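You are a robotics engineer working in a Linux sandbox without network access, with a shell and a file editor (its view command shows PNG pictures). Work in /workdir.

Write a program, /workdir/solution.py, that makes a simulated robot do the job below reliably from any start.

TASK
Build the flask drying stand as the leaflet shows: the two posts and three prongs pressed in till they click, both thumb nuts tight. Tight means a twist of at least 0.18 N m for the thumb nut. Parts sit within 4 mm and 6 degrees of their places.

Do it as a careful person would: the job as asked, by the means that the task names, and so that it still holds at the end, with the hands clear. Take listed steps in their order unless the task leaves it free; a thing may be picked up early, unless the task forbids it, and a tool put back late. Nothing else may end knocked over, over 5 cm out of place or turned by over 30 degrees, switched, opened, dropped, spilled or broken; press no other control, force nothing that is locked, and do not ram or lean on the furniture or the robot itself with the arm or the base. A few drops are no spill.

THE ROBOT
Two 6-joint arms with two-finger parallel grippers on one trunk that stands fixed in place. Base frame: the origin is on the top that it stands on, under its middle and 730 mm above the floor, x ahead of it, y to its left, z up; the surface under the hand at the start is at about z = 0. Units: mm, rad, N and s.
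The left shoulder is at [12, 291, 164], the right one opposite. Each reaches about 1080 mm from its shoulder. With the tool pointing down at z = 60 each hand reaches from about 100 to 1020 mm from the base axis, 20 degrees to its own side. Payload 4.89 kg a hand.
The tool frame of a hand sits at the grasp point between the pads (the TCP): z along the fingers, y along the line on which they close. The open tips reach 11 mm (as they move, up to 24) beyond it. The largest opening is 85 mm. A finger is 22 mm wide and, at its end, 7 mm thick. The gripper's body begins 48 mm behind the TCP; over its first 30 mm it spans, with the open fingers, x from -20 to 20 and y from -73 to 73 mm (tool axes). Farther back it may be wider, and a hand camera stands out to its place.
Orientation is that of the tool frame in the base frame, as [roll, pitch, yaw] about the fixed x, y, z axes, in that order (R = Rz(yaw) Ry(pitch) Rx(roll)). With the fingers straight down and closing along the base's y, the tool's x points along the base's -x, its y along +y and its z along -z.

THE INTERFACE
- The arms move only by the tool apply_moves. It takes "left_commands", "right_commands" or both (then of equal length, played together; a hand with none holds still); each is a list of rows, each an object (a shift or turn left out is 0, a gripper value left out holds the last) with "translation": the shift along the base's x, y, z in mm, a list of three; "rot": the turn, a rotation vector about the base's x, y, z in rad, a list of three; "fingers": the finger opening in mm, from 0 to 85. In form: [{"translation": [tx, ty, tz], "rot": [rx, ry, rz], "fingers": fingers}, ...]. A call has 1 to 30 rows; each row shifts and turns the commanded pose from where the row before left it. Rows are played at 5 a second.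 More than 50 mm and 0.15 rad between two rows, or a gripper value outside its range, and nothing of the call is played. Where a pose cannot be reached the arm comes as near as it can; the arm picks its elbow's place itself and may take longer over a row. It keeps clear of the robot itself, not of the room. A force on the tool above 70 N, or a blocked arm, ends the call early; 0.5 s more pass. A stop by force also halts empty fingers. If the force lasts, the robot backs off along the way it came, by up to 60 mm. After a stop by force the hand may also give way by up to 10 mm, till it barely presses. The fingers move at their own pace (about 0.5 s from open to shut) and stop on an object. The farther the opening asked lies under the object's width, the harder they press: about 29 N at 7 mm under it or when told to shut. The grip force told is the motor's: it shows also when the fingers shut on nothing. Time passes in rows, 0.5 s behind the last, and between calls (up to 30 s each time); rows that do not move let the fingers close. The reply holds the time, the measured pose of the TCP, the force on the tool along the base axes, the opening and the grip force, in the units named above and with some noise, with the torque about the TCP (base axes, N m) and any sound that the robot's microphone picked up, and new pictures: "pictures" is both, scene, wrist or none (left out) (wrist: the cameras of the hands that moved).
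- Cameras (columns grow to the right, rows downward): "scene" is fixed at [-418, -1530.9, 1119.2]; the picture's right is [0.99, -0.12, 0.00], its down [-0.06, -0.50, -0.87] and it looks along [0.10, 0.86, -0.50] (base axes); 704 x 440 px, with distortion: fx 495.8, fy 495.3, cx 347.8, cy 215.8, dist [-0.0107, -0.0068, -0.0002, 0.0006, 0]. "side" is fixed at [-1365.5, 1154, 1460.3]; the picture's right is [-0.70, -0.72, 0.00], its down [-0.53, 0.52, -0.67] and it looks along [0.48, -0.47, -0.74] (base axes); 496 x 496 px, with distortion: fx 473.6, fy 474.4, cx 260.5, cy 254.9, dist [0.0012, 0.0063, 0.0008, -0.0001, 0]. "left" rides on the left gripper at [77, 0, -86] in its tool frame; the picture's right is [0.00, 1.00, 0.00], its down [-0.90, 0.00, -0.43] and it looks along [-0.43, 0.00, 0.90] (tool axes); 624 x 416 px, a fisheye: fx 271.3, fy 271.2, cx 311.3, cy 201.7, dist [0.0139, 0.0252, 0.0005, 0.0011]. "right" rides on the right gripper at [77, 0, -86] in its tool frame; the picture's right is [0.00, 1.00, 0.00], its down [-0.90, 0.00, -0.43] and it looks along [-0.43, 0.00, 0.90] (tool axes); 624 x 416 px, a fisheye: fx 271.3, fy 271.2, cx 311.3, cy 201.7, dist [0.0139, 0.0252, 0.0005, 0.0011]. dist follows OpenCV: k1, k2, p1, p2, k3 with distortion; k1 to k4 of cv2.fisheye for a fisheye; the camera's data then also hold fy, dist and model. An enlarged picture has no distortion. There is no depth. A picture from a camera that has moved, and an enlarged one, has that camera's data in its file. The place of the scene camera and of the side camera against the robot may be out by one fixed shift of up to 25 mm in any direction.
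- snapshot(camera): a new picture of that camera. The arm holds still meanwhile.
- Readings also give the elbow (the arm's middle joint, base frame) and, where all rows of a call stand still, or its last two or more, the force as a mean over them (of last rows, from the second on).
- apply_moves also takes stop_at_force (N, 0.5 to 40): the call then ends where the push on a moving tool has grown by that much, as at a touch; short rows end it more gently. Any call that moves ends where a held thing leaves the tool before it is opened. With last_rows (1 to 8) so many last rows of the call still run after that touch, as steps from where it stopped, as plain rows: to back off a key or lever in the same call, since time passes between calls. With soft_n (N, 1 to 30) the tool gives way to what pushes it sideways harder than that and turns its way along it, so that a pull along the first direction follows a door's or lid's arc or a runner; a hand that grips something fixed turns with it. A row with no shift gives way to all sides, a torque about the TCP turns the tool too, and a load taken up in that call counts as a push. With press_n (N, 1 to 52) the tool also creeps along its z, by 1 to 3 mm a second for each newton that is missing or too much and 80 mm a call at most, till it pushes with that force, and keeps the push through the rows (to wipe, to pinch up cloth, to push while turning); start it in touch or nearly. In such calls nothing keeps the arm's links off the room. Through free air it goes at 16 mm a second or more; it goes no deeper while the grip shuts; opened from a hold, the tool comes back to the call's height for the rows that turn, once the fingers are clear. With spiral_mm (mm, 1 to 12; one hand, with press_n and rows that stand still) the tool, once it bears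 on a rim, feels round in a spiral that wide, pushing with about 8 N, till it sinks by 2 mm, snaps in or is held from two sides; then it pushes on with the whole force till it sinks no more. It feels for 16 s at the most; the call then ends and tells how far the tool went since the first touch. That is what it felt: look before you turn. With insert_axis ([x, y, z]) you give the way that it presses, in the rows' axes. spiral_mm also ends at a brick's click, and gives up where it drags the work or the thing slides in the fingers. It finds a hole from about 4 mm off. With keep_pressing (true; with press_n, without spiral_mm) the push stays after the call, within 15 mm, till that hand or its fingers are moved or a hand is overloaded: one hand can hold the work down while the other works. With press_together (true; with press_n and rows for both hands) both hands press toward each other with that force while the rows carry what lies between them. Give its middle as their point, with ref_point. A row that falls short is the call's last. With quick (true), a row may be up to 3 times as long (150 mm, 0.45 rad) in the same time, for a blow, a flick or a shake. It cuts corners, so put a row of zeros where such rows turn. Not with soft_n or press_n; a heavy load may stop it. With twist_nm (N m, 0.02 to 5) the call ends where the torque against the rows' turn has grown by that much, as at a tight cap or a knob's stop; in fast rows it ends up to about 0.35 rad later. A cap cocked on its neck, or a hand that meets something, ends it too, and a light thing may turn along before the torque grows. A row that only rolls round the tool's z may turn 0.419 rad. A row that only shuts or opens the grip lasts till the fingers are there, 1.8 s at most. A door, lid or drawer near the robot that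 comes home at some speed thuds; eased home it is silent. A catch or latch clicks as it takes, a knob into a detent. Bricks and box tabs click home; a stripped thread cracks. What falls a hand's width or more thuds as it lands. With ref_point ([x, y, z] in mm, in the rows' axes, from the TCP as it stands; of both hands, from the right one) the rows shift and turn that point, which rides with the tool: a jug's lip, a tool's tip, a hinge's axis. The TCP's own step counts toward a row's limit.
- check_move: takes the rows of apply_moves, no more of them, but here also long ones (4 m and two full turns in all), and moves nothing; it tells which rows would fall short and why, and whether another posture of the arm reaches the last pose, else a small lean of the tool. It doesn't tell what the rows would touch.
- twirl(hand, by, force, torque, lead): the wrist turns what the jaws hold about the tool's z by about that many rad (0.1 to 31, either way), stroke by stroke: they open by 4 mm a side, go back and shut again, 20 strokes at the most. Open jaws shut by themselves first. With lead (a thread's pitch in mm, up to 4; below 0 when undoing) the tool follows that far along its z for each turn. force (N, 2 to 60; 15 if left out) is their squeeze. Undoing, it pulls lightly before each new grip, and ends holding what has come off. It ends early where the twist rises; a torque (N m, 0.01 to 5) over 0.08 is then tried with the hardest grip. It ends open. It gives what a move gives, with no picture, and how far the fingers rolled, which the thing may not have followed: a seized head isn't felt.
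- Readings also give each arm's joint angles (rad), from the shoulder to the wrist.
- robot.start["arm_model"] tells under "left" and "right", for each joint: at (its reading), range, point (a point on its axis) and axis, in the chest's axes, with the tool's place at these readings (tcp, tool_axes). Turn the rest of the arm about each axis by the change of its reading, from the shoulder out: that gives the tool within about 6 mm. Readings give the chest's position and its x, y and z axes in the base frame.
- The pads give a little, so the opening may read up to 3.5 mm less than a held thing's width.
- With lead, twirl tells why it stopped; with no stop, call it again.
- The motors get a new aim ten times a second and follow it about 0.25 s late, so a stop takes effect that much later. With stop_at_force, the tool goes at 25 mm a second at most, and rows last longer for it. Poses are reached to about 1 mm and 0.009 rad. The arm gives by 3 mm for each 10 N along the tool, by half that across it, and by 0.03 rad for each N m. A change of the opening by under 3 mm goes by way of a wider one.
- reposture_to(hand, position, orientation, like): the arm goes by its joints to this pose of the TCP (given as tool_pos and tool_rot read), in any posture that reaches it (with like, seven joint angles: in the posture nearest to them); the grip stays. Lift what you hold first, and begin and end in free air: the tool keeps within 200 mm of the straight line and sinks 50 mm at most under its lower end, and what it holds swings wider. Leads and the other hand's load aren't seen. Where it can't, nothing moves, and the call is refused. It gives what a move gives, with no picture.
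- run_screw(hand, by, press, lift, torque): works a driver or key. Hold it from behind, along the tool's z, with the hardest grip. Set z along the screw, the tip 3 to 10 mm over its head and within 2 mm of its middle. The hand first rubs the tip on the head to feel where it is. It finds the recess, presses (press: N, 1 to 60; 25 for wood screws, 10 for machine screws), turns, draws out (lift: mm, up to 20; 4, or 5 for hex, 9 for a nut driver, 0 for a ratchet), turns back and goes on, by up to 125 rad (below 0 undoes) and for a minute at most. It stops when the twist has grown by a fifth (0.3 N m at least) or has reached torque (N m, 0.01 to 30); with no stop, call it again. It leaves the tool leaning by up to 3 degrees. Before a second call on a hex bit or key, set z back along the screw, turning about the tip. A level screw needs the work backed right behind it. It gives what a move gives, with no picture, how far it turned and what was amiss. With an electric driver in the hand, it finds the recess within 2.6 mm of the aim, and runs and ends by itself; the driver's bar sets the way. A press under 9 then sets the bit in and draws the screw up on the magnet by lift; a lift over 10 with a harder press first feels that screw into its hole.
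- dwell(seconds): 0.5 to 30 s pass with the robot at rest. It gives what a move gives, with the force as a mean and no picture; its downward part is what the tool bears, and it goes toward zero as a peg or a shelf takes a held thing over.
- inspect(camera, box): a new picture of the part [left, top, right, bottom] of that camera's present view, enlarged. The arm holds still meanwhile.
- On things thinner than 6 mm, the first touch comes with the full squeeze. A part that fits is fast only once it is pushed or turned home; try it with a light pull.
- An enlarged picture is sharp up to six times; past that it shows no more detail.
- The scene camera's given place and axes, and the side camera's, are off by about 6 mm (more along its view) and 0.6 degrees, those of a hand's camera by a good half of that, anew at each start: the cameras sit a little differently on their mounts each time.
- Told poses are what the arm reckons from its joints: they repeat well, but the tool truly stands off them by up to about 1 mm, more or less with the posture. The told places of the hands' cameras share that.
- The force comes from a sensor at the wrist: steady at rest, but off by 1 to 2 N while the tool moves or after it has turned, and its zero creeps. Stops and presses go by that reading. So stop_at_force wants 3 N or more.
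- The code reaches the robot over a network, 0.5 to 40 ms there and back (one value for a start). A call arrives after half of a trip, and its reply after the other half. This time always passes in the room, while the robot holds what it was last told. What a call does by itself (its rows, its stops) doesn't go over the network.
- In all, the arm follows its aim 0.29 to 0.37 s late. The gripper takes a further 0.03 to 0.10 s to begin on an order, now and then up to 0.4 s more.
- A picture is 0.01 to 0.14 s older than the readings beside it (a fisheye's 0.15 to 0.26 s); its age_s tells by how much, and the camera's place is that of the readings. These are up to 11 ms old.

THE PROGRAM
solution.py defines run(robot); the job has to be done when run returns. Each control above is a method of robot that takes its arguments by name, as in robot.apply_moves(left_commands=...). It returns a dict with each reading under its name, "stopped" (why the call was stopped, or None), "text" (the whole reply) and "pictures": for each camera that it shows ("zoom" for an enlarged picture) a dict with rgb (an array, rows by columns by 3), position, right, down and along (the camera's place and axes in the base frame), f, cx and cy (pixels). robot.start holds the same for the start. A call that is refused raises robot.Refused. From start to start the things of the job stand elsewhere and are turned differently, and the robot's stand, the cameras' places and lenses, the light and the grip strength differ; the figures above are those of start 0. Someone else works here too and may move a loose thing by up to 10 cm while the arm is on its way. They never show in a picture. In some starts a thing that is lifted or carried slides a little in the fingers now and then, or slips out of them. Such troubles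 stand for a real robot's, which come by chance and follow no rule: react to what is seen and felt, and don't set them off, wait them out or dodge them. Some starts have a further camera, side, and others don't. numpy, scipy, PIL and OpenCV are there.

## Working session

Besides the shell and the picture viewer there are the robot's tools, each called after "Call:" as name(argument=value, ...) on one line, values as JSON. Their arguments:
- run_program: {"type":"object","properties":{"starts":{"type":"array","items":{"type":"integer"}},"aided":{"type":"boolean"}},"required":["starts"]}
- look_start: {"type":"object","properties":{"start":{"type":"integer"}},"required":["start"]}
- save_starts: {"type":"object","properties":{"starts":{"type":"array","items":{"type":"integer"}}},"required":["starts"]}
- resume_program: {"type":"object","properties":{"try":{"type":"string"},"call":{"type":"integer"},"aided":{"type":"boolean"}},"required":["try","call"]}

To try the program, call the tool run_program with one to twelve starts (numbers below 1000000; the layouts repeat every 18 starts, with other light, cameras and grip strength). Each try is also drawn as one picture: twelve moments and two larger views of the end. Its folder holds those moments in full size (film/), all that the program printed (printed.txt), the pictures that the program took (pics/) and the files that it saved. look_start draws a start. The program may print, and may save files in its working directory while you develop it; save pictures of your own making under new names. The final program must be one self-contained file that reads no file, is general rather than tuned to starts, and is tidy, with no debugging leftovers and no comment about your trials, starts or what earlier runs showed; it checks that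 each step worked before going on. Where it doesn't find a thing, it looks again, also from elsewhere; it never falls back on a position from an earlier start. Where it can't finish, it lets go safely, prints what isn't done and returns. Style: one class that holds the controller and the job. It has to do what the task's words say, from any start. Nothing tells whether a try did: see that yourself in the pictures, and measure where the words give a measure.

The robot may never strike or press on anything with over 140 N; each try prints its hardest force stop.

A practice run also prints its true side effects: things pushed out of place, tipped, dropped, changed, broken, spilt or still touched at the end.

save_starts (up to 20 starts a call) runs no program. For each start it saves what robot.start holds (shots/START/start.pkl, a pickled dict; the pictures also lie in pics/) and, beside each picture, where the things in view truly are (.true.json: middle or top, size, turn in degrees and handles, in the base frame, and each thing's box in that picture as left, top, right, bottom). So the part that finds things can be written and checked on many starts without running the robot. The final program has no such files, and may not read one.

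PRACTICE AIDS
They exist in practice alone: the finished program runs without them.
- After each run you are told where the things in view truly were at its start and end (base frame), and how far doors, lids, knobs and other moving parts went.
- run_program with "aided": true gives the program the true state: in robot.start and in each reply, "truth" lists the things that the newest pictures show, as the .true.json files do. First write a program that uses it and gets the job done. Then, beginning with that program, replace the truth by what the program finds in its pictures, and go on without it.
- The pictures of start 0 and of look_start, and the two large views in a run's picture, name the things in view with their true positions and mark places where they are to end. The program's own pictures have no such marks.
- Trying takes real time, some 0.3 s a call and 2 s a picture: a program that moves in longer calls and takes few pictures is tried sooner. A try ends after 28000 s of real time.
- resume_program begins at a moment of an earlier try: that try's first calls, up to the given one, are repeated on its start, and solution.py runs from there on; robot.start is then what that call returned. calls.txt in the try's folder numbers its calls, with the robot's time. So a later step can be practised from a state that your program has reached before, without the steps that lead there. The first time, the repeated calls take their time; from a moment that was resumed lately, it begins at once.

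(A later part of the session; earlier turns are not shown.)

```bash
cd /workdir && cat src/b_vision.py
```

```text
# ---------------------------------------------------------------- pictures

def camera_pose(view):
    """The camera's true pose: the told one, mended by its mount error (mm and mrad, tool axes)."""
    axes = view.tool[:3, :3]
    pose = turn(*(axes @ view.error[3:] / 1000)) @ view.told
    pose[:3, 3] = view.told[:3, 3] + axes @ view.error[:3]
    return pose


def lens_radius(view, angle):
    k1, k2, k3, k4 = view.lens
    square = angle * angle
    return angle * (1 + square * (k1 + square * (k2 + square * (k3 + square * k4))))


def project(view, points):
    """Pixels (column, row) of points in the base frame."""
    camera = camera_pose(view)
    local = (points - camera[:3, 3]) @ camera[:3, :3]
    if view.lens is None:
        scale = 1 / np.maximum(local[..., 2], 1e-3)
    else:
        radius = np.hypot(local[..., 0], local[..., 1]) + 1e-9
        scale = lens_radius(view, np.arctan2(radius, local[..., 2])) / radius
    return local[..., :2] * scale[..., None] * view.focal + view.centre


def rays_of(view, pixels):
    """Unit directions, in the base frame, in which a fisheye picture's pixels look."""
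    flat = (pixels - view.centre) / view.focal
    angles = np.linspace(0, 1.5, 200)
    angle = np.interp(length(flat), lens_radius(view, angles), angles)[..., None]
    return np.concatenate([unit(flat) * np.sin(angle), np.cos(angle)], axis=-1) @ camera_pose(view)[:3, :3].T


def in_picture(view, pixels, border=2.0):
    height, width = view.size
    inside = ((pixels >= border) & (pixels <= np.array([width, height]) - 1 - border)).all(axis=-1)
    return inside if view.lens is None else inside & (length(pixels - view.centre) < 305)


def distance_to_hit(origin, rays, pose, blocks):
    """How far each ray goes till it meets one of a thing's blocks, taken as boxes; inf if never."""
    reach, result = span(blocks), np.full(len(rays), np.inf)
    towards = pose[:3, 3] - origin
    near = np.flatnonzero(rays @ towards > np.sqrt(max(towards @ towards - reach ** 2, 0)) - 1e9 * (length(towards) < reach))
    start, step = -towards @ pose[:3, :3], 1 / (rays[near] @ pose[:3, :3] + 1e-12)
    for x, y, low, high, half_x, half_y, _ in blocks:
        first = ([x - half_x, y - half_y, low] - start) * step
        second = ([x + half_x, y + half_y, high] - start) * step
        enter, leave = np.minimum(first, second).max(axis=1), np.maximum(first, second).min(axis=1)
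        result[near] = np.where((enter < leave) & (enter > 0), np.minimum(result[near], enter), result[near])
    return result


def free_sight(view, rays, occluders):
    """How far one sees along each ray; nothing counts as seen in front of the hand's own fingers."""
    origin = camera_pose(view)[:3, 3]
    towards = view.spheres[:, :3] - origin
    along = rays @ towards.T
    touch = np.sqrt(np.maximum(length(towards) ** 2 - view.spheres[:, 3] ** 2, 1.0))
    depth = np.where(along > touch, along - view.spheres[:, 3], np.inf).min(axis=1)
    for pose, blocks in occluders:
        depth = np.minimum(depth, distance_to_hit(origin, rays, pose, blocks))
    return np.where(np.isfinite(distance_to_hit(origin, rays, view.tool, view.fingers)), 0.0, depth)


def finger_blocks(gap):
    """The outline of the gripper as its camera sees it, in the tool frame."""
    tip, half = finger_reach(gap), gap / 2
    blocks = [block(0, 0, -105, -46, 22, 48)]
    for side in (-1, 1):
        blocks += [block(0, side * (half + 4), tip - 40, tip + 1, 12, 5),
                   block(0, side * (half + 10), tip - 44, tip - 12, 12, 6),
                   block(0, side * (half + 17), tip - 75, tip - 36, 17, 20),
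                   block(0, side * (42 + 0.2 * gap), -90, tip - 56, 21, 30)]
    return blocks


def in_sight(view, points, occluders):
    towards = points - camera_pose(view)[:3, 3]
    return in_picture(view, project(view, points)) & (free_sight(view, unit(towards), occluders) > length(towards) - 0.3)


WOOD = np.array([1.246, 1.0, 0.712], np.float32)


def table_colour(rgb):
    """The colour of the table's wood in a picture, or None if too little of it shows."""
    pixels = rgb[::3, ::3].reshape(-1, 3).astype(np.float32) + 8
    red, green, blue = pixels.T
    wood = pixels[(red > 1.12 * green) & (green > 1.2 * blue) & (red > 60)]
    return np.median(wood, axis=0) if len(wood) > 0.04 * len(pixels) else None


def ramp(values, low, high):
    return np.clip((values - low) / (high - low), 0, 1)


def colour_maps(image):
    """For each colour name, how much each pixel of a balanced picture is of it."""
    red, green, blue = np.log(image).transpose(2, 0, 1)
    light = (red + green + blue) / 3
    maps = {'green': ramp(green - np.maximum(red, blue), 0.06, 0.18),
            'blue': ramp(blue - np.maximum(red, green), 0.1, 0.28)}
    plain, warm = (1 - maps['green']) * (1 - maps['blue']), ramp(red - blue, 0.18, 0.36)
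    maps['wood'] = plain * warm * ramp(light, -1.2, -0.8)
    maps['steel'] = plain * (1 - warm)
    maps['pale'] = maps['steel'] * ramp(light, -0.7, -0.35)
    maps['dark'] = plain * ramp(-light, 0.5, 0.85)
    maps.update({'not ' + name: 1 - maps[name] for name in ('green', 'blue', 'dark')})
    maps['deep'] = np.max([maps['green'], maps['blue'], maps['dark']], axis=0)
    return maps


def depth_map(view, occluders):
    """How far one sees at every third pixel."""
    height, width = view.size
    pixels = np.stack(np.meshgrid(np.arange(0, width + 3, 3.0), np.arange(0, height + 3, 3.0)), axis=-1)
    return free_sight(view, rays_of(view, pixels).reshape(-1, 3), occluders).reshape(pixels.shape[:2]).astype(np.float32)


def match(views, depths, probes, area, yaws, cell):
    """Lays probes on the table in all these places and yaws; gives the best few as (score, pose)."""
    reach = int(max(length(spots[:, :2]).max() for _, spots in probes) / cell) + 2
    xs, ys = (np.arange(low, high + cell, cell) for low, high in (area[:2], area[2:]))
    wide = [np.arange(-reach, len(axis) + reach) * cell + axis[0] for axis in (xs, ys)]
    levels, layers = {}, {}

    def sighting(view, depth, level):
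        plane = np.stack(np.broadcast_arrays(wide[0][:, None], wide[1], level), axis=-1)
        pixels = project(view, plane).astype(np.float32)
        limit = cv2.remap(depth, pixels / 3, None, cv2.INTER_NEAREST)
        return view, pixels, in_picture(view, pixels) & (limit > length(plane - camera_pose(view)[:3, 3]) - 3)

    def layer(colour, level):
        """The colour at this height as the real part, whether it is in sight as the imaginary part."""
        if level not in levels:
            levels[level] = [sighting(view, depth, level) for view, depth in zip(views, depths)]
        if (colour, level) not in layers:
            layers[colour, level] = sum((cv2.remap(view.colours[colour], pixels, None, cv2.INTER_LINEAR) + 1j) * seen
                                        for view, pixels, seen in levels[level]) / len(views)
        return layers[colour, level]

    scores = np.zeros((len(yaws), len(xs), len(ys)), np.float32)
    for score, yaw in zip(scores, yaws):
        shares, sight = [], 0.0
        for colour, spots in probes:
            total = np.zeros(score.shape, np.complex64)
            for x, y, z in carry(turn(z=yaw), spots):
                i, j = reach + round(x / cell), reach + round(y / cell)
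                total += layer(colour, round(z / cell) * cell)[i:i + len(xs), j:j + len(ys)]
            shares.append((total.real + 0.25) / (total.imag + 0.5))
            sight = sight + total.imag / len(spots) / len(probes)
        score[:] = (np.mean(shares, axis=0) + np.min(shares, axis=0)) / 2 * ramp(sight, 0.3, 0.65)
    found = []
    for _ in range(3):
        k, i, j = np.unravel_index(scores.argmax(), scores.shape)
        best, near = scores[k, i, j], int(15 / cell)
        rows, columns = slice(max(0, i - near), i + near + 1), slice(max(0, j - near), j + near + 1)
        turned = (np.asarray(yaws) - yaws[k] + np.pi) % (2 * np.pi) - np.pi
        weights = np.maximum(scores[:, rows, columns] - best + 0.06, 0) * (abs(turned) < 0.25)[:, None, None]
        weights /= weights.sum()
        x, y = weights.sum(axis=(0, 2)) @ xs[rows], weights.sum(axis=(0, 1)) @ ys[columns]
        found.append((float(best), shift(x, y) @ turn(z=yaws[k] + weights.sum(axis=(1, 2)) @ turned)))
        scores[:, rows, columns] = 0
    return found


CUES = {
    'dark': lambda r, g, b: -(r + g + b) / 3,
    'hole': lambda r, g, b: -np.log(r + g + b) / 4,
    'white': lambda r, g, b: b,
    'gap in white': lambda r, g, b: -b,
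    'green': lambda r, g, b: 2.4 * (g - r) / (r + g + b + 0.4),
    'gap in green': lambda r, g, b: 2 * (r - g),
    'blue': lambda r, g, b: 1.8 * (b - r) / (r + g + b + 0.4),
    'cool': lambda r, g, b: 2.4 * (b - r) / (r + g + b + 0.4),
}
RESTING = [8, 8, 0.6, 0.003, 0.003, 0.08]
ROUGH = [8, 8, 8, 0.008, 0.008, 0.08]
MOUNT = [8, 8, 12, 10, 10, 10]
HELD = [1.5, 0.3, 3, 0.004, 0.04, 0.004]
STEP_FILTER = np.arange(-4, 5) * np.exp(-np.arange(-4, 5) ** 2 / 8.0)
STEP_FILTER = (STEP_FILTER / STEP_FILTER[5:].sum()).astype(np.float32)[None]


def outline_samples(view, corners):
    """Points along the outline of a convex body as the camera sees it, and the way on from each."""
    camera = camera_pose(view)
    towards = unit(corners - camera[:3, 3])
    ahead = unit(towards.mean(axis=0))
    side = unit(np.cross(ahead, camera[:3, 1]))
    flat = towards @ np.c_[side, np.cross(ahead, side)] / np.maximum(towards @ ahead, 0.05)[:, None]
    order = cv2.convexHull((1000 * flat).astype(np.float32), returnPoints=False)[:, 0]
    first, second = corners[order], corners[np.roll(order, -1)]
    walked = np.r_[0, np.cumsum(length(towards[np.roll(order, -1)] - towards[order]))]
    count = int(np.clip(walked[-1] * view.focal[0] / 3, 8, 120))
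    at = (np.arange(count) + 0.5) * walked[-1] / count
    index = np.searchsorted(walked, at) - 1
    share = (at - walked[index]) / (walked[index + 1] - walked[index])
    return first[index] + share[:, None] * (second - first)[index], unit(second - first)[index]


def measure_edges(view, edges, pose, occluders, radius):
    """Looks across each outline, this many mm each way, for the step that its cue names; end faces only from their front."""
    parts = [outline_samples(view, carry(pose, corners)) for corners, _ in edges]
    group = np.repeat(np.arange(len(edges)), [len(spots) for spots, _ in parts])
    spots, ways = (np.vstack(column) for column in zip(*parts))
    share = 1 / np.bincount(group)[group]
    eye = carry(inverse(pose), camera_pose(view)[:3, 3])
    shown = np.array([np.ptp(corners[:, 2]) > 0 or unit(eye - corners.mean(axis=0))[2] * np.sign(corners[0, 2] - 1) > 0.1
                      for corners, _ in edges])
    seen = shown[group] & in_sight(view, spots, occluders)
    if not seen.any():
        return None
    spots, ways, group, share = spots[seen], ways[seen], group[seen], share[seen]
    pixels = project(view, spots)
    tangent = unit(project(view, spots + 0.2 * ways) - pixels)
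    normal = tangent[:, ::-1] * [1, -1]
    middles = np.array([carry(pose, corners).mean(axis=0) for corners, _ in edges])[group]
    normal *= np.sign(((pixels - project(view, spots + 0.02 * (middles - spots))) * normal).sum(axis=1))[:, None]
    scale = view.focal[0] / length(spots - camera_pose(view)[:3, 3])
    window = np.maximum(radius * scale, 1.6)
    pace = np.maximum(0.5, np.maximum(window / 18, scale / 12))
    offsets = pace[:, None] * np.arange(-24, 25)
    across = pixels[:, None] + offsets[..., None] * normal[:, None]
    profile = sum(cv2.remap(view.image, (across + side * (pace[:, None] * tangent)[:, None]).astype(np.float32), None,
                            cv2.INTER_LINEAR, borderMode=cv2.BORDER_REPLICATE) for side in (-2, 0, 2)) / 3
    steps = np.zeros(offsets.shape, np.float32)
    for index in np.unique(group):
        colours, cue = profile[group == index], edges[index][1]
        if cue is None:
            steps[group == index] = length(cv2.filter2D(colours, -1, STEP_FILTER)) / 1.2
        else:
            steps[group == index] = -cv2.filter2D(CUES[cue](*colours.transpose(2, 0, 1)), -1, STEP_FILTER)
    liking = np.where(abs(offsets) <= window[:, None], 1 - 0.4 * (offsets / window[:, None]) ** 2, 0)
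    peaks = (steps >= np.roll(steps, 1, axis=1)) & (steps >= np.roll(steps, -1, axis=1))
    best, each = np.clip((steps * liking * peaks).argmax(axis=1), 1, 47), np.arange(len(spots))
    before, strength, after = (steps[each, best + step] for step in (-1, 0, 1))
    offset = offsets[each, best] + pace * np.clip((after - before) / (4 * strength - 2 * (before + after) + 1e-6), -1, 1)
    found = (strength > 0.07) & (abs(offset) <= window + 0.5)
    return SimpleNamespace(spots=carry(inverse(pose), spots), normal=normal, scale=scale, found=found,
                           target=pixels + offset[:, None] * normal, share=share / len(edges),
                           weight=found * ramp(strength, 0.04, 0.25),
                           chance=np.array([0.15 if cue == 'hole' else 0.62 for _, cue in edges])[group])


def fit_pose(views, edges, guess, spread, occluders, frame, radii=(5, 3, 2, 1.2, 0.8, 0.8), mount=False):
    """Shifts and turns a thing till its outlines lie on the edges in the views.

    spread: how far it may be from the guess along and about the axes of frame (mm, rad).
    mount: whether the camera's mount error is fitted too.
    Of several views each may be out by a little, and the outlines a little too wide, so that depth comes from parallax.
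    """
    within, count = inverse(frame) @ guess, len(views)
    errors = np.tile(np.diag(MOUNT), count)[:6 * mount]
    if count > 1:
        errors = np.vstack([errors, np.kron(np.eye(count), 0.7 * np.eye(2, 6)), np.zeros(6 * count)])
    state = np.zeros(6 + len(errors))

    def scene_at(state):
        change = state[:6] * spread
        mended = [SimpleNamespace(**dict(vars(view), error=view.error + error))
                  for view, error in zip(views, (state[6:] @ errors).reshape(count, 6))]
        return frame @ shift(*change[:3]) @ turn(*change[3:]) @ within, mended

    def misses(state):
        pose, mended = scene_at(state)
        return np.concatenate([((project(view, carry(pose, one.spots)) - one.target) * one.normal).sum(axis=1) / one.scale
                               for view, one in zip(mended, measured) if one]) + 0.2 * state[-1] * (count > 1)

    for radius in radii:
        pose, mended = scene_at(state)
        measured = [measure_edges(view, edges, pose, occluders, radius) for view in mended]
        if not any(measured):
            return SimpleNamespace(pose=guess, quality=0.0, seen=0.0, evidence=0.0, strain=0.0)
        scale, weight, share, found, chance = (np.concatenate([getattr(one, key) for one in measured if one])
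                                               for key in ('scale', 'weight', 'share', 'found', 'chance'))
        noise = 0.1 + 0.3 / scale
        for _ in range(3):
            miss = misses(state)
            slopes = np.stack([misses(state + 1e-3 * step) - miss for step in np.eye(len(state))], axis=1) / 1e-3
            trust = weight * np.sqrt(share * len(edges)) / noise ** 2 / (1 + (miss / np.maximum(noise, radius / 4)) ** 2) ** 2
            knowledge = (slopes.T * trust) @ slopes + np.eye(len(state))
            state = state - np.linalg.solve(knowledge, (slopes.T * trust) @ miss + state)
    good, strain = found & (abs(misses(state)) < 0.25 + 2 * noise), (state[6 + 6 * mount:] ** 2).sum() / count
    return SimpleNamespace(pose=scene_at(state)[0], quality=share @ good / share.sum(), seen=share.sum() / count,
                           evidence=share @ (good - chance) * len(edges) / count - 0.02 * strain, strain=strain,
                           mount=views[0].error + state[6:12] * MOUNT if mount else None)
```

```bash
cd /workdir && cat src/c_motion.py src/d_see.py
```

```text
class StandBuilder:
    """The controller and the job."""

    def __init__(self, robot):
        self.robot = robot
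        self.readings = robot.start
        self.catches = 0
        self.random = np.random.default_rng(0)
        self.things = {name: SimpleNamespace(name=name, kind=KINDS[name.split()[0]], pose=None, carrier=None,
                                             found=False, done=False, misfits=0) for name in NAMES}
        for name, pose in IN_HOLDER.items():
            self.things[name].pose, self.things[name].carrier, self.things[name].found = pose, 'holder', True
        self.mount_error = {hand: np.zeros(6) for hand in HANDS}
        self.calibrated = set()
        self.table_colour = {}

    # ------------------------------------------------------------ state

    def call(self, control, **arguments):
        """Works a control; keeps the readings, and count of the catches that were heard to snap in or pop out."""
        reply = getattr(self.robot, control)(**arguments)
        if 'left_tool_pos' in reply:
            self.readings = reply
        heard = str(reply.get('heard') or '')
        self.catches += heard.count('snap') - heard.count('pop')
        return reply

    def tool(self, hand):
        pose = shift(*self.readings[hand + '_tool_pos'])
        pose[:3, :3] = Rotation.from_euler('xyz', self.readings[hand + '_tool_rot']).as_matrix()
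        return pose

    def joints(self, hand):
        return np.delete(self.readings[hand + '_joint angles'], 2)

    def gap(self, hand):
        return float(np.clip(self.readings[hand + '_finger_gap'], 0, 85))

    def pose_of(self, thing):
        """A thing's pose in the base frame; thing.pose counts from its carrier, a hand or another thing."""
        if thing.carrier is None:
            return thing.pose
        if thing.carrier in HANDS:
            return self.tool(thing.carrier) @ thing.pose
        return self.pose_of(self.things[thing.carrier]) @ thing.pose

    def put(self, thing, pose, carrier=None):
        """Notes that a thing is at this pose of the base frame and rides on that carrier."""
        thing.carrier, thing.pose, thing.found = carrier, np.eye(4), True
        thing.pose = inverse(self.pose_of(thing)) @ pose

    def lose(self, thing):
        """Notes that a thing has to be looked for again, first on the table under its last place."""
        pose = self.pose_of(thing)
        self.put(thing, shift(z=-carry(pose, thing.kind.corners)[:, 2].min()) @ pose)
        thing.found = thing.done = False

    def held_by(self, hand):
        return next((thing for thing in self.things.values() if thing.carrier == hand), None)

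    def standing(self):
        """The known things that are in no hand."""
        return [thing for thing in self.things.values() if self.known(thing) and thing.carrier not in HANDS]

    def robot_spheres(self, hand, joints=None):
        """Middles and radii of the spheres that cover an arm and its hand."""
        poses, arm = forward(hand, self.joints(hand) if joints is None else joints)
        spheres = hand_spheres(self.gap(hand))
        return np.vstack([arm[0], carry(poses[0], spheres[:, :3])]), np.r_[ARM_RADII, spheres[:, 3]]

    # ------------------------------------------------------------ room to move

    def load_of(self, hand):
        thing = self.held_by(hand)
        return None if thing is None else spheres_of(thing.kind, thing.pose)

    def rooms(self, hand, joints, gap, load=None, handled=None, floor=0.0, other=None):
        """The room left beyond the safety margins (below 0: too close); a row for each hazard, a column for each posture.

        The first row is that of the shoulder's housing, which no posture but the swing can mend.
        load: spheres of a held thing in the tool frame. handled: name of the thing that is taken or let go.
        floor: least height of hand and load. other: the other arm's joints; without them only its pedestal counts.
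        """
        joints = np.atleast_2d(joints)
        if not np.isfinite(joints).all():
            return np.full((1, len(joints)), -np.inf)
        poses, arm = forward(hand, joints)
        spheres = hand_spheres(gap) if load is None else np.vstack([hand_spheres(gap), load])
        middles = np.concatenate([arm, carry(poses, spheres[:, :3])], axis=1)
        radii = np.r_[ARM_RADII, spheres[:, 3]]
        margins = np.where(radii > 30, 14.0, np.where(radii > 10, 7.0, 1.0))
        margins[:UPPER_PARTS] = 3.0
        others, other_radii = self.robot_spheres(other_hand(hand), other)
        count = PEDESTAL if other is None else None
        gripper = len(ARM_RADII) + 4
        apart = np.where(np.arange(len(radii)) < len(ARM_RADII) + len(hand_spheres(gap)), 28.0, -8.0 if handled else 20.0)
        wide = radii + apart
        rooms = [
            np.full(len(joints), np.inf),
            gaps_between(middles[:, WRIST_PARTS:], wide[WRIST_PARTS:], arm[:, :UPPER_PARTS], radii[:UPPER_PARTS]) + 1,
            gaps_between(middles[:, gripper:], wide[gripper:], arm[:, FOREARM_PARTS], radii[FOREARM_PARTS]) - 2,
            gaps_between(middles, wide, others[:count], other_radii[:count]),
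            gaps_between(middles, radii + apart.clip(6, 14), MAST[:, :3], MAST[:, 3]),
            (middles[:, UPPER_PARTS:, 2] - (radii + margins)[UPPER_PARTS:]).min(axis=1) - floor,
        ]
        low = np.flatnonzero((middles[..., 2] - radii).min(axis=0) < 320)
        low = low[low >= PEDESTAL]
        for pose, blocks, name in self.obstacles():
            chosen = low if name != handled else low[(radii[low] > 14) & (load is None)]
            chosen = chosen[(length(middles[:, chosen] - pose[:3, 3]) - radii[chosen]).min(axis=0) < span(blocks) + 40]
            distance = distance_to_blocks(middles[:, chosen], pose, blocks) - (radii + margins)[chosen]
            rooms[0] = np.minimum(rooms[0], distance[:, chosen < HOUSING].min(axis=1, initial=np.inf))
            rooms.append(distance[:, chosen >= HOUSING].min(axis=1, initial=np.inf) - 8 * (name == 'leaflet'))
        return np.array(rooms)

    def slack(self, hand, poses, handled=None):
        """For each tool pose, the least room that the hand has with its present load and the other arm as it stands."""
        return self.rooms(hand, joints_for(hand, poses), self.gap(hand), self.load_of(hand), handled,
                          other=self.joints(other_hand(hand))).min(axis=0)

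    def obstacles(self):
        """Pose, blocks and name of all that is in the way, with stand-ins for tall things not yet found."""
        found = [(self.pose_of(thing), thing.kind.blocks, thing.name) for thing in self.standing()]
        return found + [(np.eye(4), zone, 'unknown') for name, zone in UNSEEN_ZONES.items()
                        if self.things[name].pose is None]

    def route(self, hand, end, other, tries):
        """Legs of joint angles to a posture, above the low things and past the other arm's posture; or None.

        It gives the other arm and the mast a wide berth if it can, and nothing less room than its two ends do.
        """
        start, gap, load = self.joints(hand), self.gap(hand), self.load_of(hand)

        def room(postures):
            return self.rooms(hand, postures, gap, load, floor=TRAVEL_FLOOR, other=other)

        def leg(first, last):
            return np.linspace(first, last, 2 + int(abs(last - first).max() / 0.035))

        if abs(end - start).max() < 0.03:
            return []
        direct = room(leg(start, end))
        at_ends = direct[:, [0, -1]].min(axis=1, keepdims=True) - 1
        if (direct[:, -1] < np.minimum(-3, direct[:, 0])).any() or direct[0].min() < min(0, at_ends[0, 0]):
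            return None
        for berth, attempt in product((30, 0), range(tries // 2)):
            least = np.minimum(at_ends, berth * np.isin(np.arange(len(direct)), (3, 4))[:, None])
            spread = np.array([0.3, 0.3, 0.4, 0.0, 0.1, 0.8]) * min(1.5, 0.2 + 5 * attempt / tries)
            stops = [start]
            for share in () if attempt == 0 else (self.random.uniform(0.3, 0.7),) if attempt % 2 else (0.1, 0.9):
                change = self.random.normal(size=6) * spread - self.random.uniform(0, 0.4) * np.array([0, 0.4, 0.6, 0, 0, 0])
                change[3] = change[1] + change[2]
                stops.append(np.clip(start + share * (end - start) + change, JOINT_LOW + 0.1, JOINT_HIGH - 0.1))
            stops.append(end)
            legs = [leg(first, last) for first, last in zip(stops, stops[1:])]
            if all((room(postures) >= least).all() for postures in (stops, np.vstack(legs)[::5], *legs)):
                return legs
        return None

    def ways_to(self, hand, postures):
        """Routes for both arms: the idle one clear of all these postures, then the hand to the last; or None."""
        idle = other_hand(hand)
        poses, arm = forward(hand, postures)
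        spheres = hand_spheres(85)
        middles, radii = np.concatenate([arm, carry(poses, spheres[:, :3])], axis=1), np.r_[ARM_RADII, spheres[:, 3]]
        parkings, failures = PARKINGS + [self.joints(idle)], 0
        gaps = [gaps_between(middles, radii, *(part[PEDESTAL:] for part in self.robot_spheres(idle, parked))).min()
                for parked in parkings]
        liking = np.minimum(gaps, 100) - np.arange(len(parkings))
        liking[-1] += 45 * (parkings[-1][0] < -1)
        for index in np.argsort(-liking):
            if failures < 3 and gaps[index] > 28:
                aside = self.route(idle, parkings[index], self.joints(hand), 30)
                legs = None if aside is None else self.route(hand, postures[-1], parkings[index], 200)
                if legs is not None:
                    return SimpleNamespace(routes={idle: aside, hand: legs}, gap=gaps[index])
                failures += aside is not None
        return None

    # ------------------------------------------------------------ moving

    def play(self, hand, poses, rest=0, speed=1.0, **options):
        """Moves the tool through closely spaced poses in few rows; tells why it stopped short, or None."""
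        rows, last = [], self.tool(hand)
        for pose, following in zip(poses, list(poses[1:]) + [None]):
            if following is None or (length(following[:3, 3] - last[:3, 3]) > 45 * speed
                                     or length(rotation_between(last, following)) > 0.14):
                rows.append(row(pose[:3, 3] - last[:3, 3], rotation_between(last, pose)))
                last = pose
        rows += [row()] * rest
        for first in range(0, len(rows), 30):
            stopped = self.call('apply_moves', **{hand + '_commands': rows[first:first + 30]}, **options)['stopped']
            if stopped:
                return stopped
        if length((last - self.tool(hand))[:3, 3]) > 9:
            self.call('dwell', seconds=1.0)
        return 'it fell short' if length((last - self.tool(hand))[:3, 3]) > 9 else None

    def move(self, hand, pose, **options):
        return self.play(hand, straight(self.tool(hand), pose)[1:], **options)

    def set_gap(self, hand, gap):
        self.call('apply_moves', **{hand + '_commands': [{'fingers': float(gap)}] * 2})

    def lowest(self, pose, gap, load=None):
        spheres = hand_spheres(gap) if load is None else np.vstack([hand_spheres(gap), load])
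        return (carry(pose, spheres[:, :3])[:, 2] - spheres[:, 3]).min()

    def drawn_back(self, pose, gap, load=None):
        """The pose drawn back along the tool till hand and load are above the low things."""
        rise = max(0.0, TRAVEL_FLOOR + 12 - self.lowest(pose, gap, load))
        return pose @ shift(z=-rise / max(0.4, -pose[2, 2]))

    def must(self, stopped):
        if stopped:
            raise RuntimeError(f'a move ended early: {stopped}')

    def rise(self, hand):
        """Takes the hand up out of the low things, the way that leaves most room."""
        here, gap, load = self.tool(hand), self.gap(hand), self.load_of(hand)
        missing = TRAVEL_FLOOR + 12 - self.lowest(here, gap, load)
        if missing > 6:
            ends = [self.drawn_back(here, gap, load), shift(z=missing) @ here]
            rooms = [self.slack(hand, straight(here, end)).clip(max=0).mean() for end in ends]
            self.must(self.move(hand, ends[int(rooms[1] > rooms[0])]))

    def follow(self, ways):
        for hand, legs in ways.routes.items():
            for postures in legs:
                self.must(self.play(hand, forward(hand, postures)[0][1:], rest=2 * (postures is legs[-1])))

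    def reach(self, hand, postures):
        """Goes to the last of these postures with the other arm clear of them all; tells whether there was a way."""
        self.rise(hand)
        ways = self.ways_to(hand, postures) if np.isfinite(postures).all() else None
        if ways is not None:
            self.follow(ways)
        return ways is not None

    # ------------------------------------------------------------ seeing

    def view_from(self, hand, picture):
        told = shift(*picture['position'])
        told[:3, :3] = np.c_[picture['right'], picture['down'], picture['along']]
        fisheye = picture.get('model') == 'fisheye'
        if fisheye:
            colour = table_colour(picture['rgb'])
            self.table_colour[hand] = self.table_colour.get(hand, 140 * WOOD) if colour is None else colour
        image = (cv2.GaussianBlur(picture['rgb'].astype(np.float32), (0, 0), 0.6) + 8) * (WOOD / self.table_colour[hand])
        own, other = (np.column_stack(self.robot_spheres(name)) for name in (hand, other_hand(hand)))
        return SimpleNamespace(
            hand=hand, told=told, tool=self.tool(hand), error=self.mount_error[hand], size=image.shape[:2],
            focal=np.array([picture['f'], picture.get('fy', picture['f'])]), centre=np.array([picture['cx'], picture['cy']]),
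            lens=picture['dist'] if fisheye else None, image=image, colours=colour_maps(image) if fisheye else None,
            spheres=np.vstack([own[:WRIST_PARTS], other, MAST]) + [0, 0, 0, 4], fingers=finger_blocks(self.gap(hand)))

    def snapshot(self, hand):
        return self.view_from(hand, self.call('snapshot', camera=hand)['pictures'][hand])

    def enlarge(self, view, spots):
        """An enlarged picture of these points, or the view itself where that would gain little."""
        pixels = project(view, spots)
        low, high = pixels.min(axis=0), pixels.max(axis=0)
        size = max((high - low).max() + 16, 70)
        if size > 280:
            return view
        corner = np.clip((low + high - size) / 2, 0, np.array(view.size[::-1]) - size)
        box = [int(value) for value in (*corner, *(corner.astype(int) + int(size)))]
        return self.view_from(view.hand, self.call('inspect', camera=view.hand, box=box)['pictures']['zoom'])

    def riders(self, thing):
        return [other for other in self.things.values() if other.carrier == thing.name]

    def occluders(self, *left_out):
        return [(self.pose_of(thing), thing.kind.blocks) for thing in self.things.values()
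                if self.known(thing) and thing.found and not any(thing is other for other in left_out)]

    def known(self, thing):
        return thing.pose is not None and (thing.carrier not in self.things or self.known(self.things[thing.carrier]))

    def look_of(self, thing, pose):
        return thing.kind.looks.get(attitude(pose), thing.kind.looks[UPRIGHT])

    def probes_of(self, thing, pose, view):
        """A thing's probes with those of what rides on it, less those that the riders hide."""
        riders, own, groups = self.riders(thing), self.look_of(thing, pose), {}
        for part in [thing] + riders:
            for index, (colour, spots) in enumerate(own.probes + own.around if part is thing else part.kind.looks[UPRIGHT].probes):
                spots = spots if part is thing else carry(part.pose, spots)
                if riders and self.known(thing):
                    towards = carry(thing.pose, spots) - camera_pose(view)[:3, 3]
                    hits = [distance_to_hit(camera_pose(view)[:3, 3], unit(towards), self.pose_of(rider), rider.kind.blocks)
                            for rider in riders if rider is not part]
                    spots = spots[np.min(hits + [length(towards)], axis=0) >= length(towards)]
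                groups.setdefault((part.name.split()[0], index, colour), []).extend(spots)
        return [(key[2], carry(pose, spots)) for key, spots in groups.items() if len(spots) > 1]

    def edges_of(self, thing, pose):
        """A thing's outlines; the holder, wood on wood, is told by those of its pegs."""
        if thing.carrier in HANDS:
            return thing.kind.held
        return self.look_of(thing, pose).edges or [(carry(rider.pose, corners), cue) for rider in self.riders(thing)
                                                   for corners, cue in rider.kind.looks[UPRIGHT].edges]

    def hiders(self, thing):
        """What can hide a thing's outlines."""
        return self.occluders(thing, *(self.riders(thing) if thing.name == 'holder' else []))

    def candidates(self, thing, views, reach=None, rests=None):
        """Poses at which the views show a thing's colours, with their scores, best first.

        reach: how far from its last place to look. rests: the poses to lay on the table, if not the one that it had.
        """
        shape, area, found = thing.kind, TABLE, []
        if reach is not None:
            x, y, _ = carry(thing.pose, shape.middle)
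            area, rests = (x - reach, x + reach, y - reach, y + reach), rests or [shift(-x, -y) @ thing.pose]
        depths = [depth_map(view, self.occluders(thing, *self.riders(thing))) for view in views]
        for pose in rests or [np.eye(4)]:
            turns = shape.turns if abs(pose[2, 2]) > 0.999 else 1
            yaws = np.arange(0, 2 * np.pi / turns, np.radians(4.5)) if turns <= 4 else [0.0]
            if thing.name == 'leaflet':
                yaws = np.arange(-2.1, -1.0, 0.035)
            close = reach is not None and reach < 30
            if close and turns <= 4:
                yaws = np.arange(-3, 4) * 0.03
            cell = 2.0 if close else 4.0 if length(shape.corners - shape.middle).max() > 140 else 3.0
            found += [(score, place @ pose)
                      for score, place in match(views, depths, self.probes_of(thing, pose, views[0]), area, yaws, cell)]
        return sorted(found, key=lambda one: -one[0])
```

```bash
cd /workdir && cat src/e_find.py src/f_plan.py
```

```text
    # ------------------------------------------------------------ finding

    def fit(self, thing, views, guess, spread=RESTING, **options):
        options.setdefault('frame', heading(thing.kind, guess))
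        return fit_pose(views, self.edges_of(thing, guess), guess, spread, self.hiders(thing), **options)

    def outline(self, thing, pose):
        return carry(pose, np.vstack([corners for corners, _ in self.edges_of(thing, pose)]))

    def share_in_sight(self, thing, view):
        return in_sight(view, self.outline(thing, self.pose_of(thing)), self.hiders(thing)).mean()

    def taken(self, thing, pose):
        """Whether another thing already stands where this one would."""
        core = carry(pose, [thing.kind.middle, *getattr(thing.kind, 'spots', [])[:1]])
        return any(distance_to_blocks(core, self.pose_of(other), other.kind.blocks).min() < 2.5 for other in self.standing()
                   if other.found and other is not thing and other.carrier != thing.name
                   and (thing.name, other.name) != ('grid', 'base'))

    def spot(self, thing, view, reach=None):
        """Looks for a thing on the table, within reach of its last place or anywhere; notes it if it shows."""
        best, least = None, 0.62
        for score, guess in self.candidates(thing, [view], reach)[:3]:
            if score < 0.7 or self.taken(thing, guess):
                continue
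            if not self.edges_of(thing, guess):
                best = guess
                break
            fit = self.fit(thing, [self.enlarge(view, self.outline(thing, guess))], guess,
                           RESTING if view.hand in self.calibrated else ROUGH, radii=(8, 5, 3, 2, 1.2, 0.8))
            if view.hand not in self.calibrated:
                fit.pose = shift(*fit.pose[:2, 3]) @ turn(z=np.arctan2(fit.pose[1, 0], fit.pose[0, 0]))
            if fit.seen > 0.4 and fit.quality > least:
                best, least = fit.pose, fit.quality
            if least > 0.85:
                break
        if best is not None:
            self.put(thing, best)
        return best is not None

    def refit(self, thing, view, reach=np.inf):
        """Measures a thing that is within reach of where it is thought to be; tells whether it shows there."""
        pose = self.pose_of(thing)
        fit = self.fit(thing, [self.enlarge(view, self.outline(thing, pose))], pose)
        moved = length((fit.pose - pose)[:3, 3])
        shows = fit.seen > 0.25 and fit.quality > (0.45 if moved < 2 else 0.58) and moved < reach
        if shows:
            self.put(thing, fit.pose, thing.carrier)
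        return shows

    def track(self, thing, view):
        """Measures a known thing afresh, also if it or its carrier has been moved; tells whether it shows."""
        if thing.carrier is None:
            return self.refit(thing, view) or self.spot(thing, view, 25) or self.spot(thing, view, 130)
        return self.refit(thing, view, 3) or (self.track(self.things[thing.carrier], view) and self.refit(thing, view))

    def watch(self, view, but):
        """Notes where loose things near the hand have been moved to."""
        for thing in self.standing():
            if (thing.carrier is None and thing.found and thing is not but and self.edges_of(thing, thing.pose)
                    and length(thing.pose[:2, 3] - view.tool[:2, 3]) < 380 and self.share_in_sight(thing, view) > 0.7
                    and self.candidates(thing, [view], 12)[0][0] < 0.65):
                self.spot(thing, view, 130)

    def views_over(self, hand, place, heights, offsets=(-45,)):
        """Postures all round from which the hand's camera looks down on a place; more aslant with more offset."""
        poses = np.array([shift(*place[:2], height) @ turn(z=index * np.pi / 4) @ DOWN @ shift(x=offset)
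                          for index, height, offset in zip(range(8), cycle(heights), cycle(offsets))])
        postures = [joints for joints in joints_for(hand, poses) if self.rooms(hand, joints, 85).min() > 0]
        return sorted(postures, key=lambda joints: abs(joints[5] - np.copysign(3, self.joints(hand)[5])))

    def tour(self, hand, postures, count):
        """Takes pictures from this many of the postures, evenly spread."""
        for index in np.unique(np.linspace(0, len(postures) - 1, min(count, len(postures))).round()).astype(int):
            if self.reach(hand, [postures[index]]):
                if self.gap(hand) < 80 and not self.held_by(hand):
                    self.set_gap(hand, 85)
                yield self.snapshot(hand)

    def lookouts(self, things):
        """Hands and postures to look for things from: over their last places first, then over the whole table."""
        hands = sorted(HANDS, key=lambda hand: hand != self.hand_at_work())
        for thing in things:
            if thing.pose is not None:
                views = [(hand, joints) for hand in hands for joints in self.views_over(hand, thing.pose[:3, 3], [330])[::3]]
                yield from views[:3]
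        for places, hand in product((LOOKOUTS[:2], LOOKOUTS[2:]), hands):
            for x, y, yaw in places:
                side = MIRROR[hand][1]
                yield hand, joints_for(hand, shift(x, side * y, 430) @ turn(z=side * np.radians(yaw)) @ DOWN)[0]

    def sits(self, thing, view):
        """Whether a part shows just where it is thought to be; of the shiny pegs, less of the outline ever shows."""
        pose = self.pose_of(thing)
        fit = self.fit(thing, [self.enlarge(view, self.outline(thing, pose))], pose, [2, 2, 1, 0.02, 0.02, 0.02])
        return fit.quality > (0.38 if thing.name in IN_HOLDER else 0.7) and length((fit.pose - pose)[:2, 3]) < 4

    def in_place(self, thing, view):
        """Looks whether a lost part has come to rest on its own seat or back in the holder; notes it if so."""
        last = thing.pose
        for carrier, places in (('base', SEATS), ('holder', IN_HOLDER)):
            if thing.name in places and self.things[carrier].found:
                thing.pose, thing.carrier = places[thing.name], carrier
                pose = self.pose_of(thing)
                thing.found = (length((pose - last)[:2, 3]) < 60 and (carrier == 'base' or not self.taken(thing, pose))
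                               and self.sits(thing, view))
                if thing.found:
                    return True
        thing.pose, thing.carrier = last, None
        return False

    def loose_fit(self, thing, views, guess):
        """Fits a part that may rest at any height and aslant."""
        return self.fit(thing, views, guess, [8, 8, 8, *self.look_of(thing, guess).sway, 0.12], radii=(8, 5, 3, 2, 1.2, 0.8, 0.8))

    def resting_pose(self, thing, views, zooms):
        """How a fallen part rests near its noted place, by views from several sides; None if it is not there."""
        shape, fits = thing.kind, []
        for way, look in shape.looks.items():
            rests, guesses = [rest(shape, way, lean, height) for lean in look.leans for height in (0, 12, 24, 38, 52)], []
            for score, guess in self.candidates(thing, views, 45, rests):
                if score > 0.55 and len(guesses) < 4 and not self.taken(thing, guess) and all(
                        apart(shape, guess, other) > 8 for other in guesses):
                    guesses.append(guess)
            if way == LYING:
                guesses += [heading(shape, guess) @ turn(z=np.pi) @ inverse(heading(shape, guess)) @ guess for guess in guesses]
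            fits += [self.loose_fit(thing, zooms, guess) for guess in guesses]
        fits = [fit for fit in fits if fit.seen > 0.25 and fit.quality > 0.5 and fit.strain < 15
                and not self.taken(thing, fit.pose) and carry(fit.pose, shape.corners)[:, 2].min() > -6]
        if not fits:
            return None
        best = max(fits, key=lambda fit: fit.evidence).pose
        for level in (0, PLATE_TOP):
            if apart(shape, laid_flat(shape, best, level), best) < 4.5:
                return self.fit(thing, zooms, laid_flat(shape, best, level)).pose
        return best

    def examine(self, thing, guess):
        """Looks at a place from several sides to learn how a fallen part rests there; tells whether it is there."""
        last, middle, views, zooms = thing.pose, carry(guess, thing.kind.middle), [], []
        box = rim(*middle[:2], 15, length(thing.kind.corners - thing.kind.middle).max() + 25)
        box = np.vstack([box, carry(guess, thing.kind.corners) + 20 * UP])
        for hand in sorted(HANDS, key=lambda hand: hand != self.hand_at_work()):
            for view in self.tour(hand, self.views_over(hand, middle, [260], [50])[:7], 4) if len(views) < 3 else ():
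                views.append(view)
                zooms.append(self.enlarge(view, box))
        thing.pose = guess
        pose, thing.pose = self.resting_pose(thing, views, zooms) if len(views) > 1 else None, last
        if pose is not None:
            self.put(thing, pose)
        return pose is not None

    def glimpse(self, thing, view, ruled_out):
        """The likeliest pose at which one view shows a fallen part, away from places that are ruled out; or None."""
        shape, fits = thing.kind, []
        rests = [rest(shape, way, lean, height) for way, look in shape.looks.items()
                 for lean in look.leans[:2] for height in (0, PLATE_TOP)]
        for score, guess in self.candidates(thing, [view], rests=rests):
            middle = carry(guess, shape.middle)
            if score > 0.6 and len(fits) < 12 and not self.taken(thing, guess) and all(
                    length(middle - place) > 40 for place in ruled_out):
                fit = self.loose_fit(thing, [view], guess)
                fits.append((score + fit.quality * (fit.seen > 0.3), guess))
        merit, guess = max(fits, key=lambda one: one[0], default=(0, None))
        return guess if merit > 1.25 else None

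    def upset_pegs(self, view):
        """The pegs near the hand that no longer stand straight in the holder, noted as lost."""
        pegs = [peg for peg in self.riders(self.things['holder']) if self.things['holder'].found
                and length((self.pose_of(peg) - view.tool)[:2, 3]) < 170 and self.share_in_sight(peg, view) > 0.7]
        pegs = [peg for peg in pegs if not self.refit(peg, view, 4)]
        for peg in pegs:
            self.lose(peg)
        return pegs

    def search(self, *things):
        """Looks over the table from one place after another till these things are found; tells whether they are."""
        wanted, ruled_out = [thing for thing in things if not thing.found], []
        for hand, joints in self.lookouts(list(wanted)):
            if all(thing.found for thing in wanted):
                break
            if self.reach(hand, [joints]):
                view = self.snapshot(hand)
                if any(thing.name in IN_HOLDER for thing in wanted):
                    wanted += self.upset_pegs(view)
                for thing in (thing for thing in wanted if not thing.found):
                    if thing.pose is None or thing.name not in SEATS:
                        self.spot(thing, view)
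                    elif not self.in_place(thing, view):
                        guess = self.glimpse(thing, view, ruled_out)
                        if guess is not None and not self.examine(thing, guess):
                            ruled_out.append(carry(guess, thing.kind.middle))
                        if guess is not None:
                            break
        return all(thing.found for thing in things)

    def find(self, thing):
        """Makes sure that there is a place to go to for a thing."""
        if thing.carrier == 'holder' and not self.search(self.things['holder']):
            self.lose(thing)
        if not self.search(thing):
            raise RuntimeError(f'the {thing.name} is nowhere to be seen')

    def calibrate(self, hand):
        """Finds how a hand's camera sits on its mount, from views of the base all round."""
        base, views, places = self.things['base'], [], []
        self.find(base)
        for view in self.tour(hand, self.views_over(hand, base.pose[:3, 3], [235, 370], [-45, 45, -75]), 6):
            score, pose = self.candidates(base, [view], 130)[0]
            if score > 0.75:
                base.pose = pose
                views.append(self.enlarge(view, self.outline(base, pose)))
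                places.extend(pose[:2, 3])
        if len(views) >= 3:
            system = np.vstack([np.c_[np.eye(2), -view.tool[:2, :2]] for view in views])
            base.pose[:2, 3], offset = np.linalg.lstsq(system, places, rcond=None)[0].reshape(2, 2)
            for view in views:
                view.error = view.error + np.r_[offset, 0, 0, 0, 0]
            fit = self.fit(base, views, base.pose, [8, 8, 0.2, 0.002, 0.002, 0.05], mount=True,
                           radii=(8, 8, 5, 3, 2, 1.2, 0.8, 0.8))
            if fit.quality > 0.8 and fit.strain < 4:
                self.put(base, fit.pose)
                self.mount_error[hand] = fit.mount
                self.calibrated.add(hand)
                return
        self.lose(base)
        raise RuntimeError(f'the views of the base from the {hand} hand do not agree')

    # ------------------------------------------------------------ planning

    def hand_at_work(self):
        return max(HANDS, key=lambda hand: self.joints(hand)[0])

    def stance(self, hand, thing, contact, grip, hover, aside=np.eye(4)):
        """The way down to a tool pose at which the thing is taken or let go, and its cost; None if there is no room."""
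        gap, load = thing.kind.width + OPENING, spheres_of(thing.kind, inverse(grip))
        above = shift(*hover * approach(contact)) @ contact
        top = self.drawn_back(aside @ above, thing.kind.width, load)
        low, high = joints_for(hand, straight(contact, above, 20)), joints_for(hand, straight(aside @ above, top, 30))
        room = self.rooms(hand, low, gap, handled=thing.name).min()
        if room >= 0:
            room = min(room, self.rooms(hand, high, gap, load, handled=thing.name).min())
        if room < 0:
            return None
        postures = np.vstack([low, high])
        cramped = np.maximum(0, 0.3 - np.minimum(postures - JOINT_LOW, JOINT_HIGH - postures).min(axis=0)).sum()
        return SimpleNamespace(hand=hand, contact=contact, hover=hover, above=above, top=top, postures=postures, grip=grip,
                               cost=4 * np.arccos(np.clip(-contact[2, 2], -1, 1)) + 2 * cramped)

    def way_out(self, thing):
        """The level shift that takes a thing out from under the pedestals' overhang before it is lifted."""
        pose, travel = self.pose_of(thing), np.zeros(3)
        for x, y, radius in PEDESTALS:
            missing = radius - distance_to_blocks(np.array([[x, y, 8.0]]), pose, thing.kind.blocks)[0]
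            travel[:2] += 1.4 * max(0.0, missing) * unit(pose[:2, 3] - [x, y])
        return shift(*travel * (thing.carrier is None))

    def taking(self, hand, thing, grip):
        """The stance for a grip; the hand's bulk is kept on the side of the stand, where the table is known."""
        pose = self.pose_of(thing)
        contact = pose @ grip
        hover = carry(pose, thing.kind.corners)[:, 2].max() + 12 - self.lowest(contact, thing.kind.width)
        stance = self.stance(hand, thing, contact, grip, max(30, hover), self.way_out(thing))
        if stance:
            outward = (pose - self.things['base'].pose)[:2, 3]
            bulk = carry(contact, hand_spheres(thing.kind.width)[:, :3])[:, :2] - pose[:2, 3]
            stance.cost += ramp(length(outward), 250, 400) * max(0, (bulk @ unit(outward)).max() - 30) / 60
        return stance

    def settings(self, hand, thing, grip, seat, roll):
        """The stances to set a thing, so gripped, on its seat, the best first; roll: the wrist's angle before."""
        stances = []
        if thing.kind is KINDS['nut'] and seat[2, 3] > PLATE_TOP and grip[2, 2] > -0.995:
            return []
        for spin in np.arange(thing.kind.turns) * 2 * np.pi / thing.kind.turns:
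            contact = seat @ turn(z=spin) @ grip
            level = contact[2, 2] < -0.35 and abs(contact[2, 1]) < 0.25
            stance = level and self.stance(hand, thing, contact, grip, thing.kind.lead_in + 10)
            if stance:
                camera = carry(inverse(self.things['base'].pose) @ stance.above, [[77, 0, -86]])[0]
                stance.cost += 0.1 * abs(stance.postures[0, 5] - roll) + length(camera[:2]) / 200
                stance.spin = turn(z=spin)
                stances.append(stance)
        return sorted(stances, key=lambda stance: stance.cost)

    def grips(self, thing, seat):
        """Tool poses in the thing's frame whose finger tips stay off the ground, here and at the seat; with their costs."""
        pose, shape = self.pose_of(thing), thing.kind
        lean = abs(np.arccos(np.clip(pose[2, 2], -1, 1)) - np.arccos(attitude(pose)))
        tips = np.vstack([points([-11, 11], [-gap / 2 - 7, gap / 2 + 7], [finger_reach(gap)])
                          for gap in (shape.width, shape.width + OPENING)])
        for spot, spin, tilt in product(range(len(shape.spots)), np.arange(shape.turns) * 2 * np.pi / shape.turns, TILTS):
            grip = shift(*shape.spots[spot]) @ turn(z=spin) @ turn(y=tilt) @ DOWN
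            ups = np.array([pose[2, :3], UP if attitude(seat) == UPRIGHT else -unit(grip[:3, 2] * [1, 1, 0])])
            slants = np.arccos(np.clip(-ups @ grip[:3, 2], -1, 1))
            if slants.max() < 1.1 and abs(ups[0] @ grip[:3, 1]) < 0.1 + lean:
                for up in ups:
                    way = up - (up @ grip[:3, 1]) * grip[:3, 1]
                    missing = (shape.corners @ up).min() + 2.5 - (carry(grip, tips) @ up).min()
                    grip = shift(*way * max(0, missing) / (way @ up)) @ grip
                yield 0.4 * ((spot + 1) // 2) + slants ** 2 @ [0.7, 0.9], 4 * slants.sum(), grip

    def plan(self, thing, seat):
        """The cheapest stance to take a thing such that it can then be set on its seat, or None."""
        best = None
        for offset, slant, grip in sorted(self.grips(thing, seat), key=lambda one: one[0] + one[1]):
            if best and best.cost < offset + slant:
                break
            for hand in HANDS:
                taking = self.taking(hand, thing, grip)
                if taking is None or (best and best.cost < offset + taking.cost):
                    continue
                for setting in self.settings(hand, thing, grip, seat, taking.postures[0, 5])[:1]:
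                    taking.cost += offset + setting.cost + 0.2 * (hand != self.hand_at_work())
                    if best is None or taking.cost < best.cost:
                        taking.ways = self.ways_to(hand, taking.postures)
                        if taking.ways:
                            taking.cost += 2 * (1 - ramp(taking.ways.gap, 28, 90))
                            best = min(best or taking, taking, key=lambda stance: stance.cost)
        return best

    def free_places(self, thing, way):
        """A few poses in this attitude on the table near the stand, clear of other things."""
        resting, spheres = rest(thing.kind, way), spheres_of(thing.kind, np.eye(4))
        places = np.array([shift(x, y) @ turn(z=yaw) @ resting for x, y, yaw in
                           points(range(170, 451, 35), range(-315, 316, 35), np.arange(8) * np.pi / 4)])
        spots = carry(places, spheres[:, :3])
        rooms = [distance_to_blocks(spots, pose, blocks) for pose, blocks, name in self.obstacles() if name != thing.name]
        rooms += [length(spots[..., :2] - (x, y)) - 1.7 * radius for x, y, radius in PEDESTALS]
        rooms += [560 - spots[..., 0], 420 - abs(spots[..., 1])]
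        room = (np.min(rooms, axis=0) - spheres[:, 3]).min(axis=1)
        liking = np.minimum(room, 70) - 0.02 * length(places[:, :2, 3] - [330, 0]) + self.random.uniform(0, 12, len(room))
        return [places[index] for index in np.argsort(-liking)[:6] if room[index] > 12]
```

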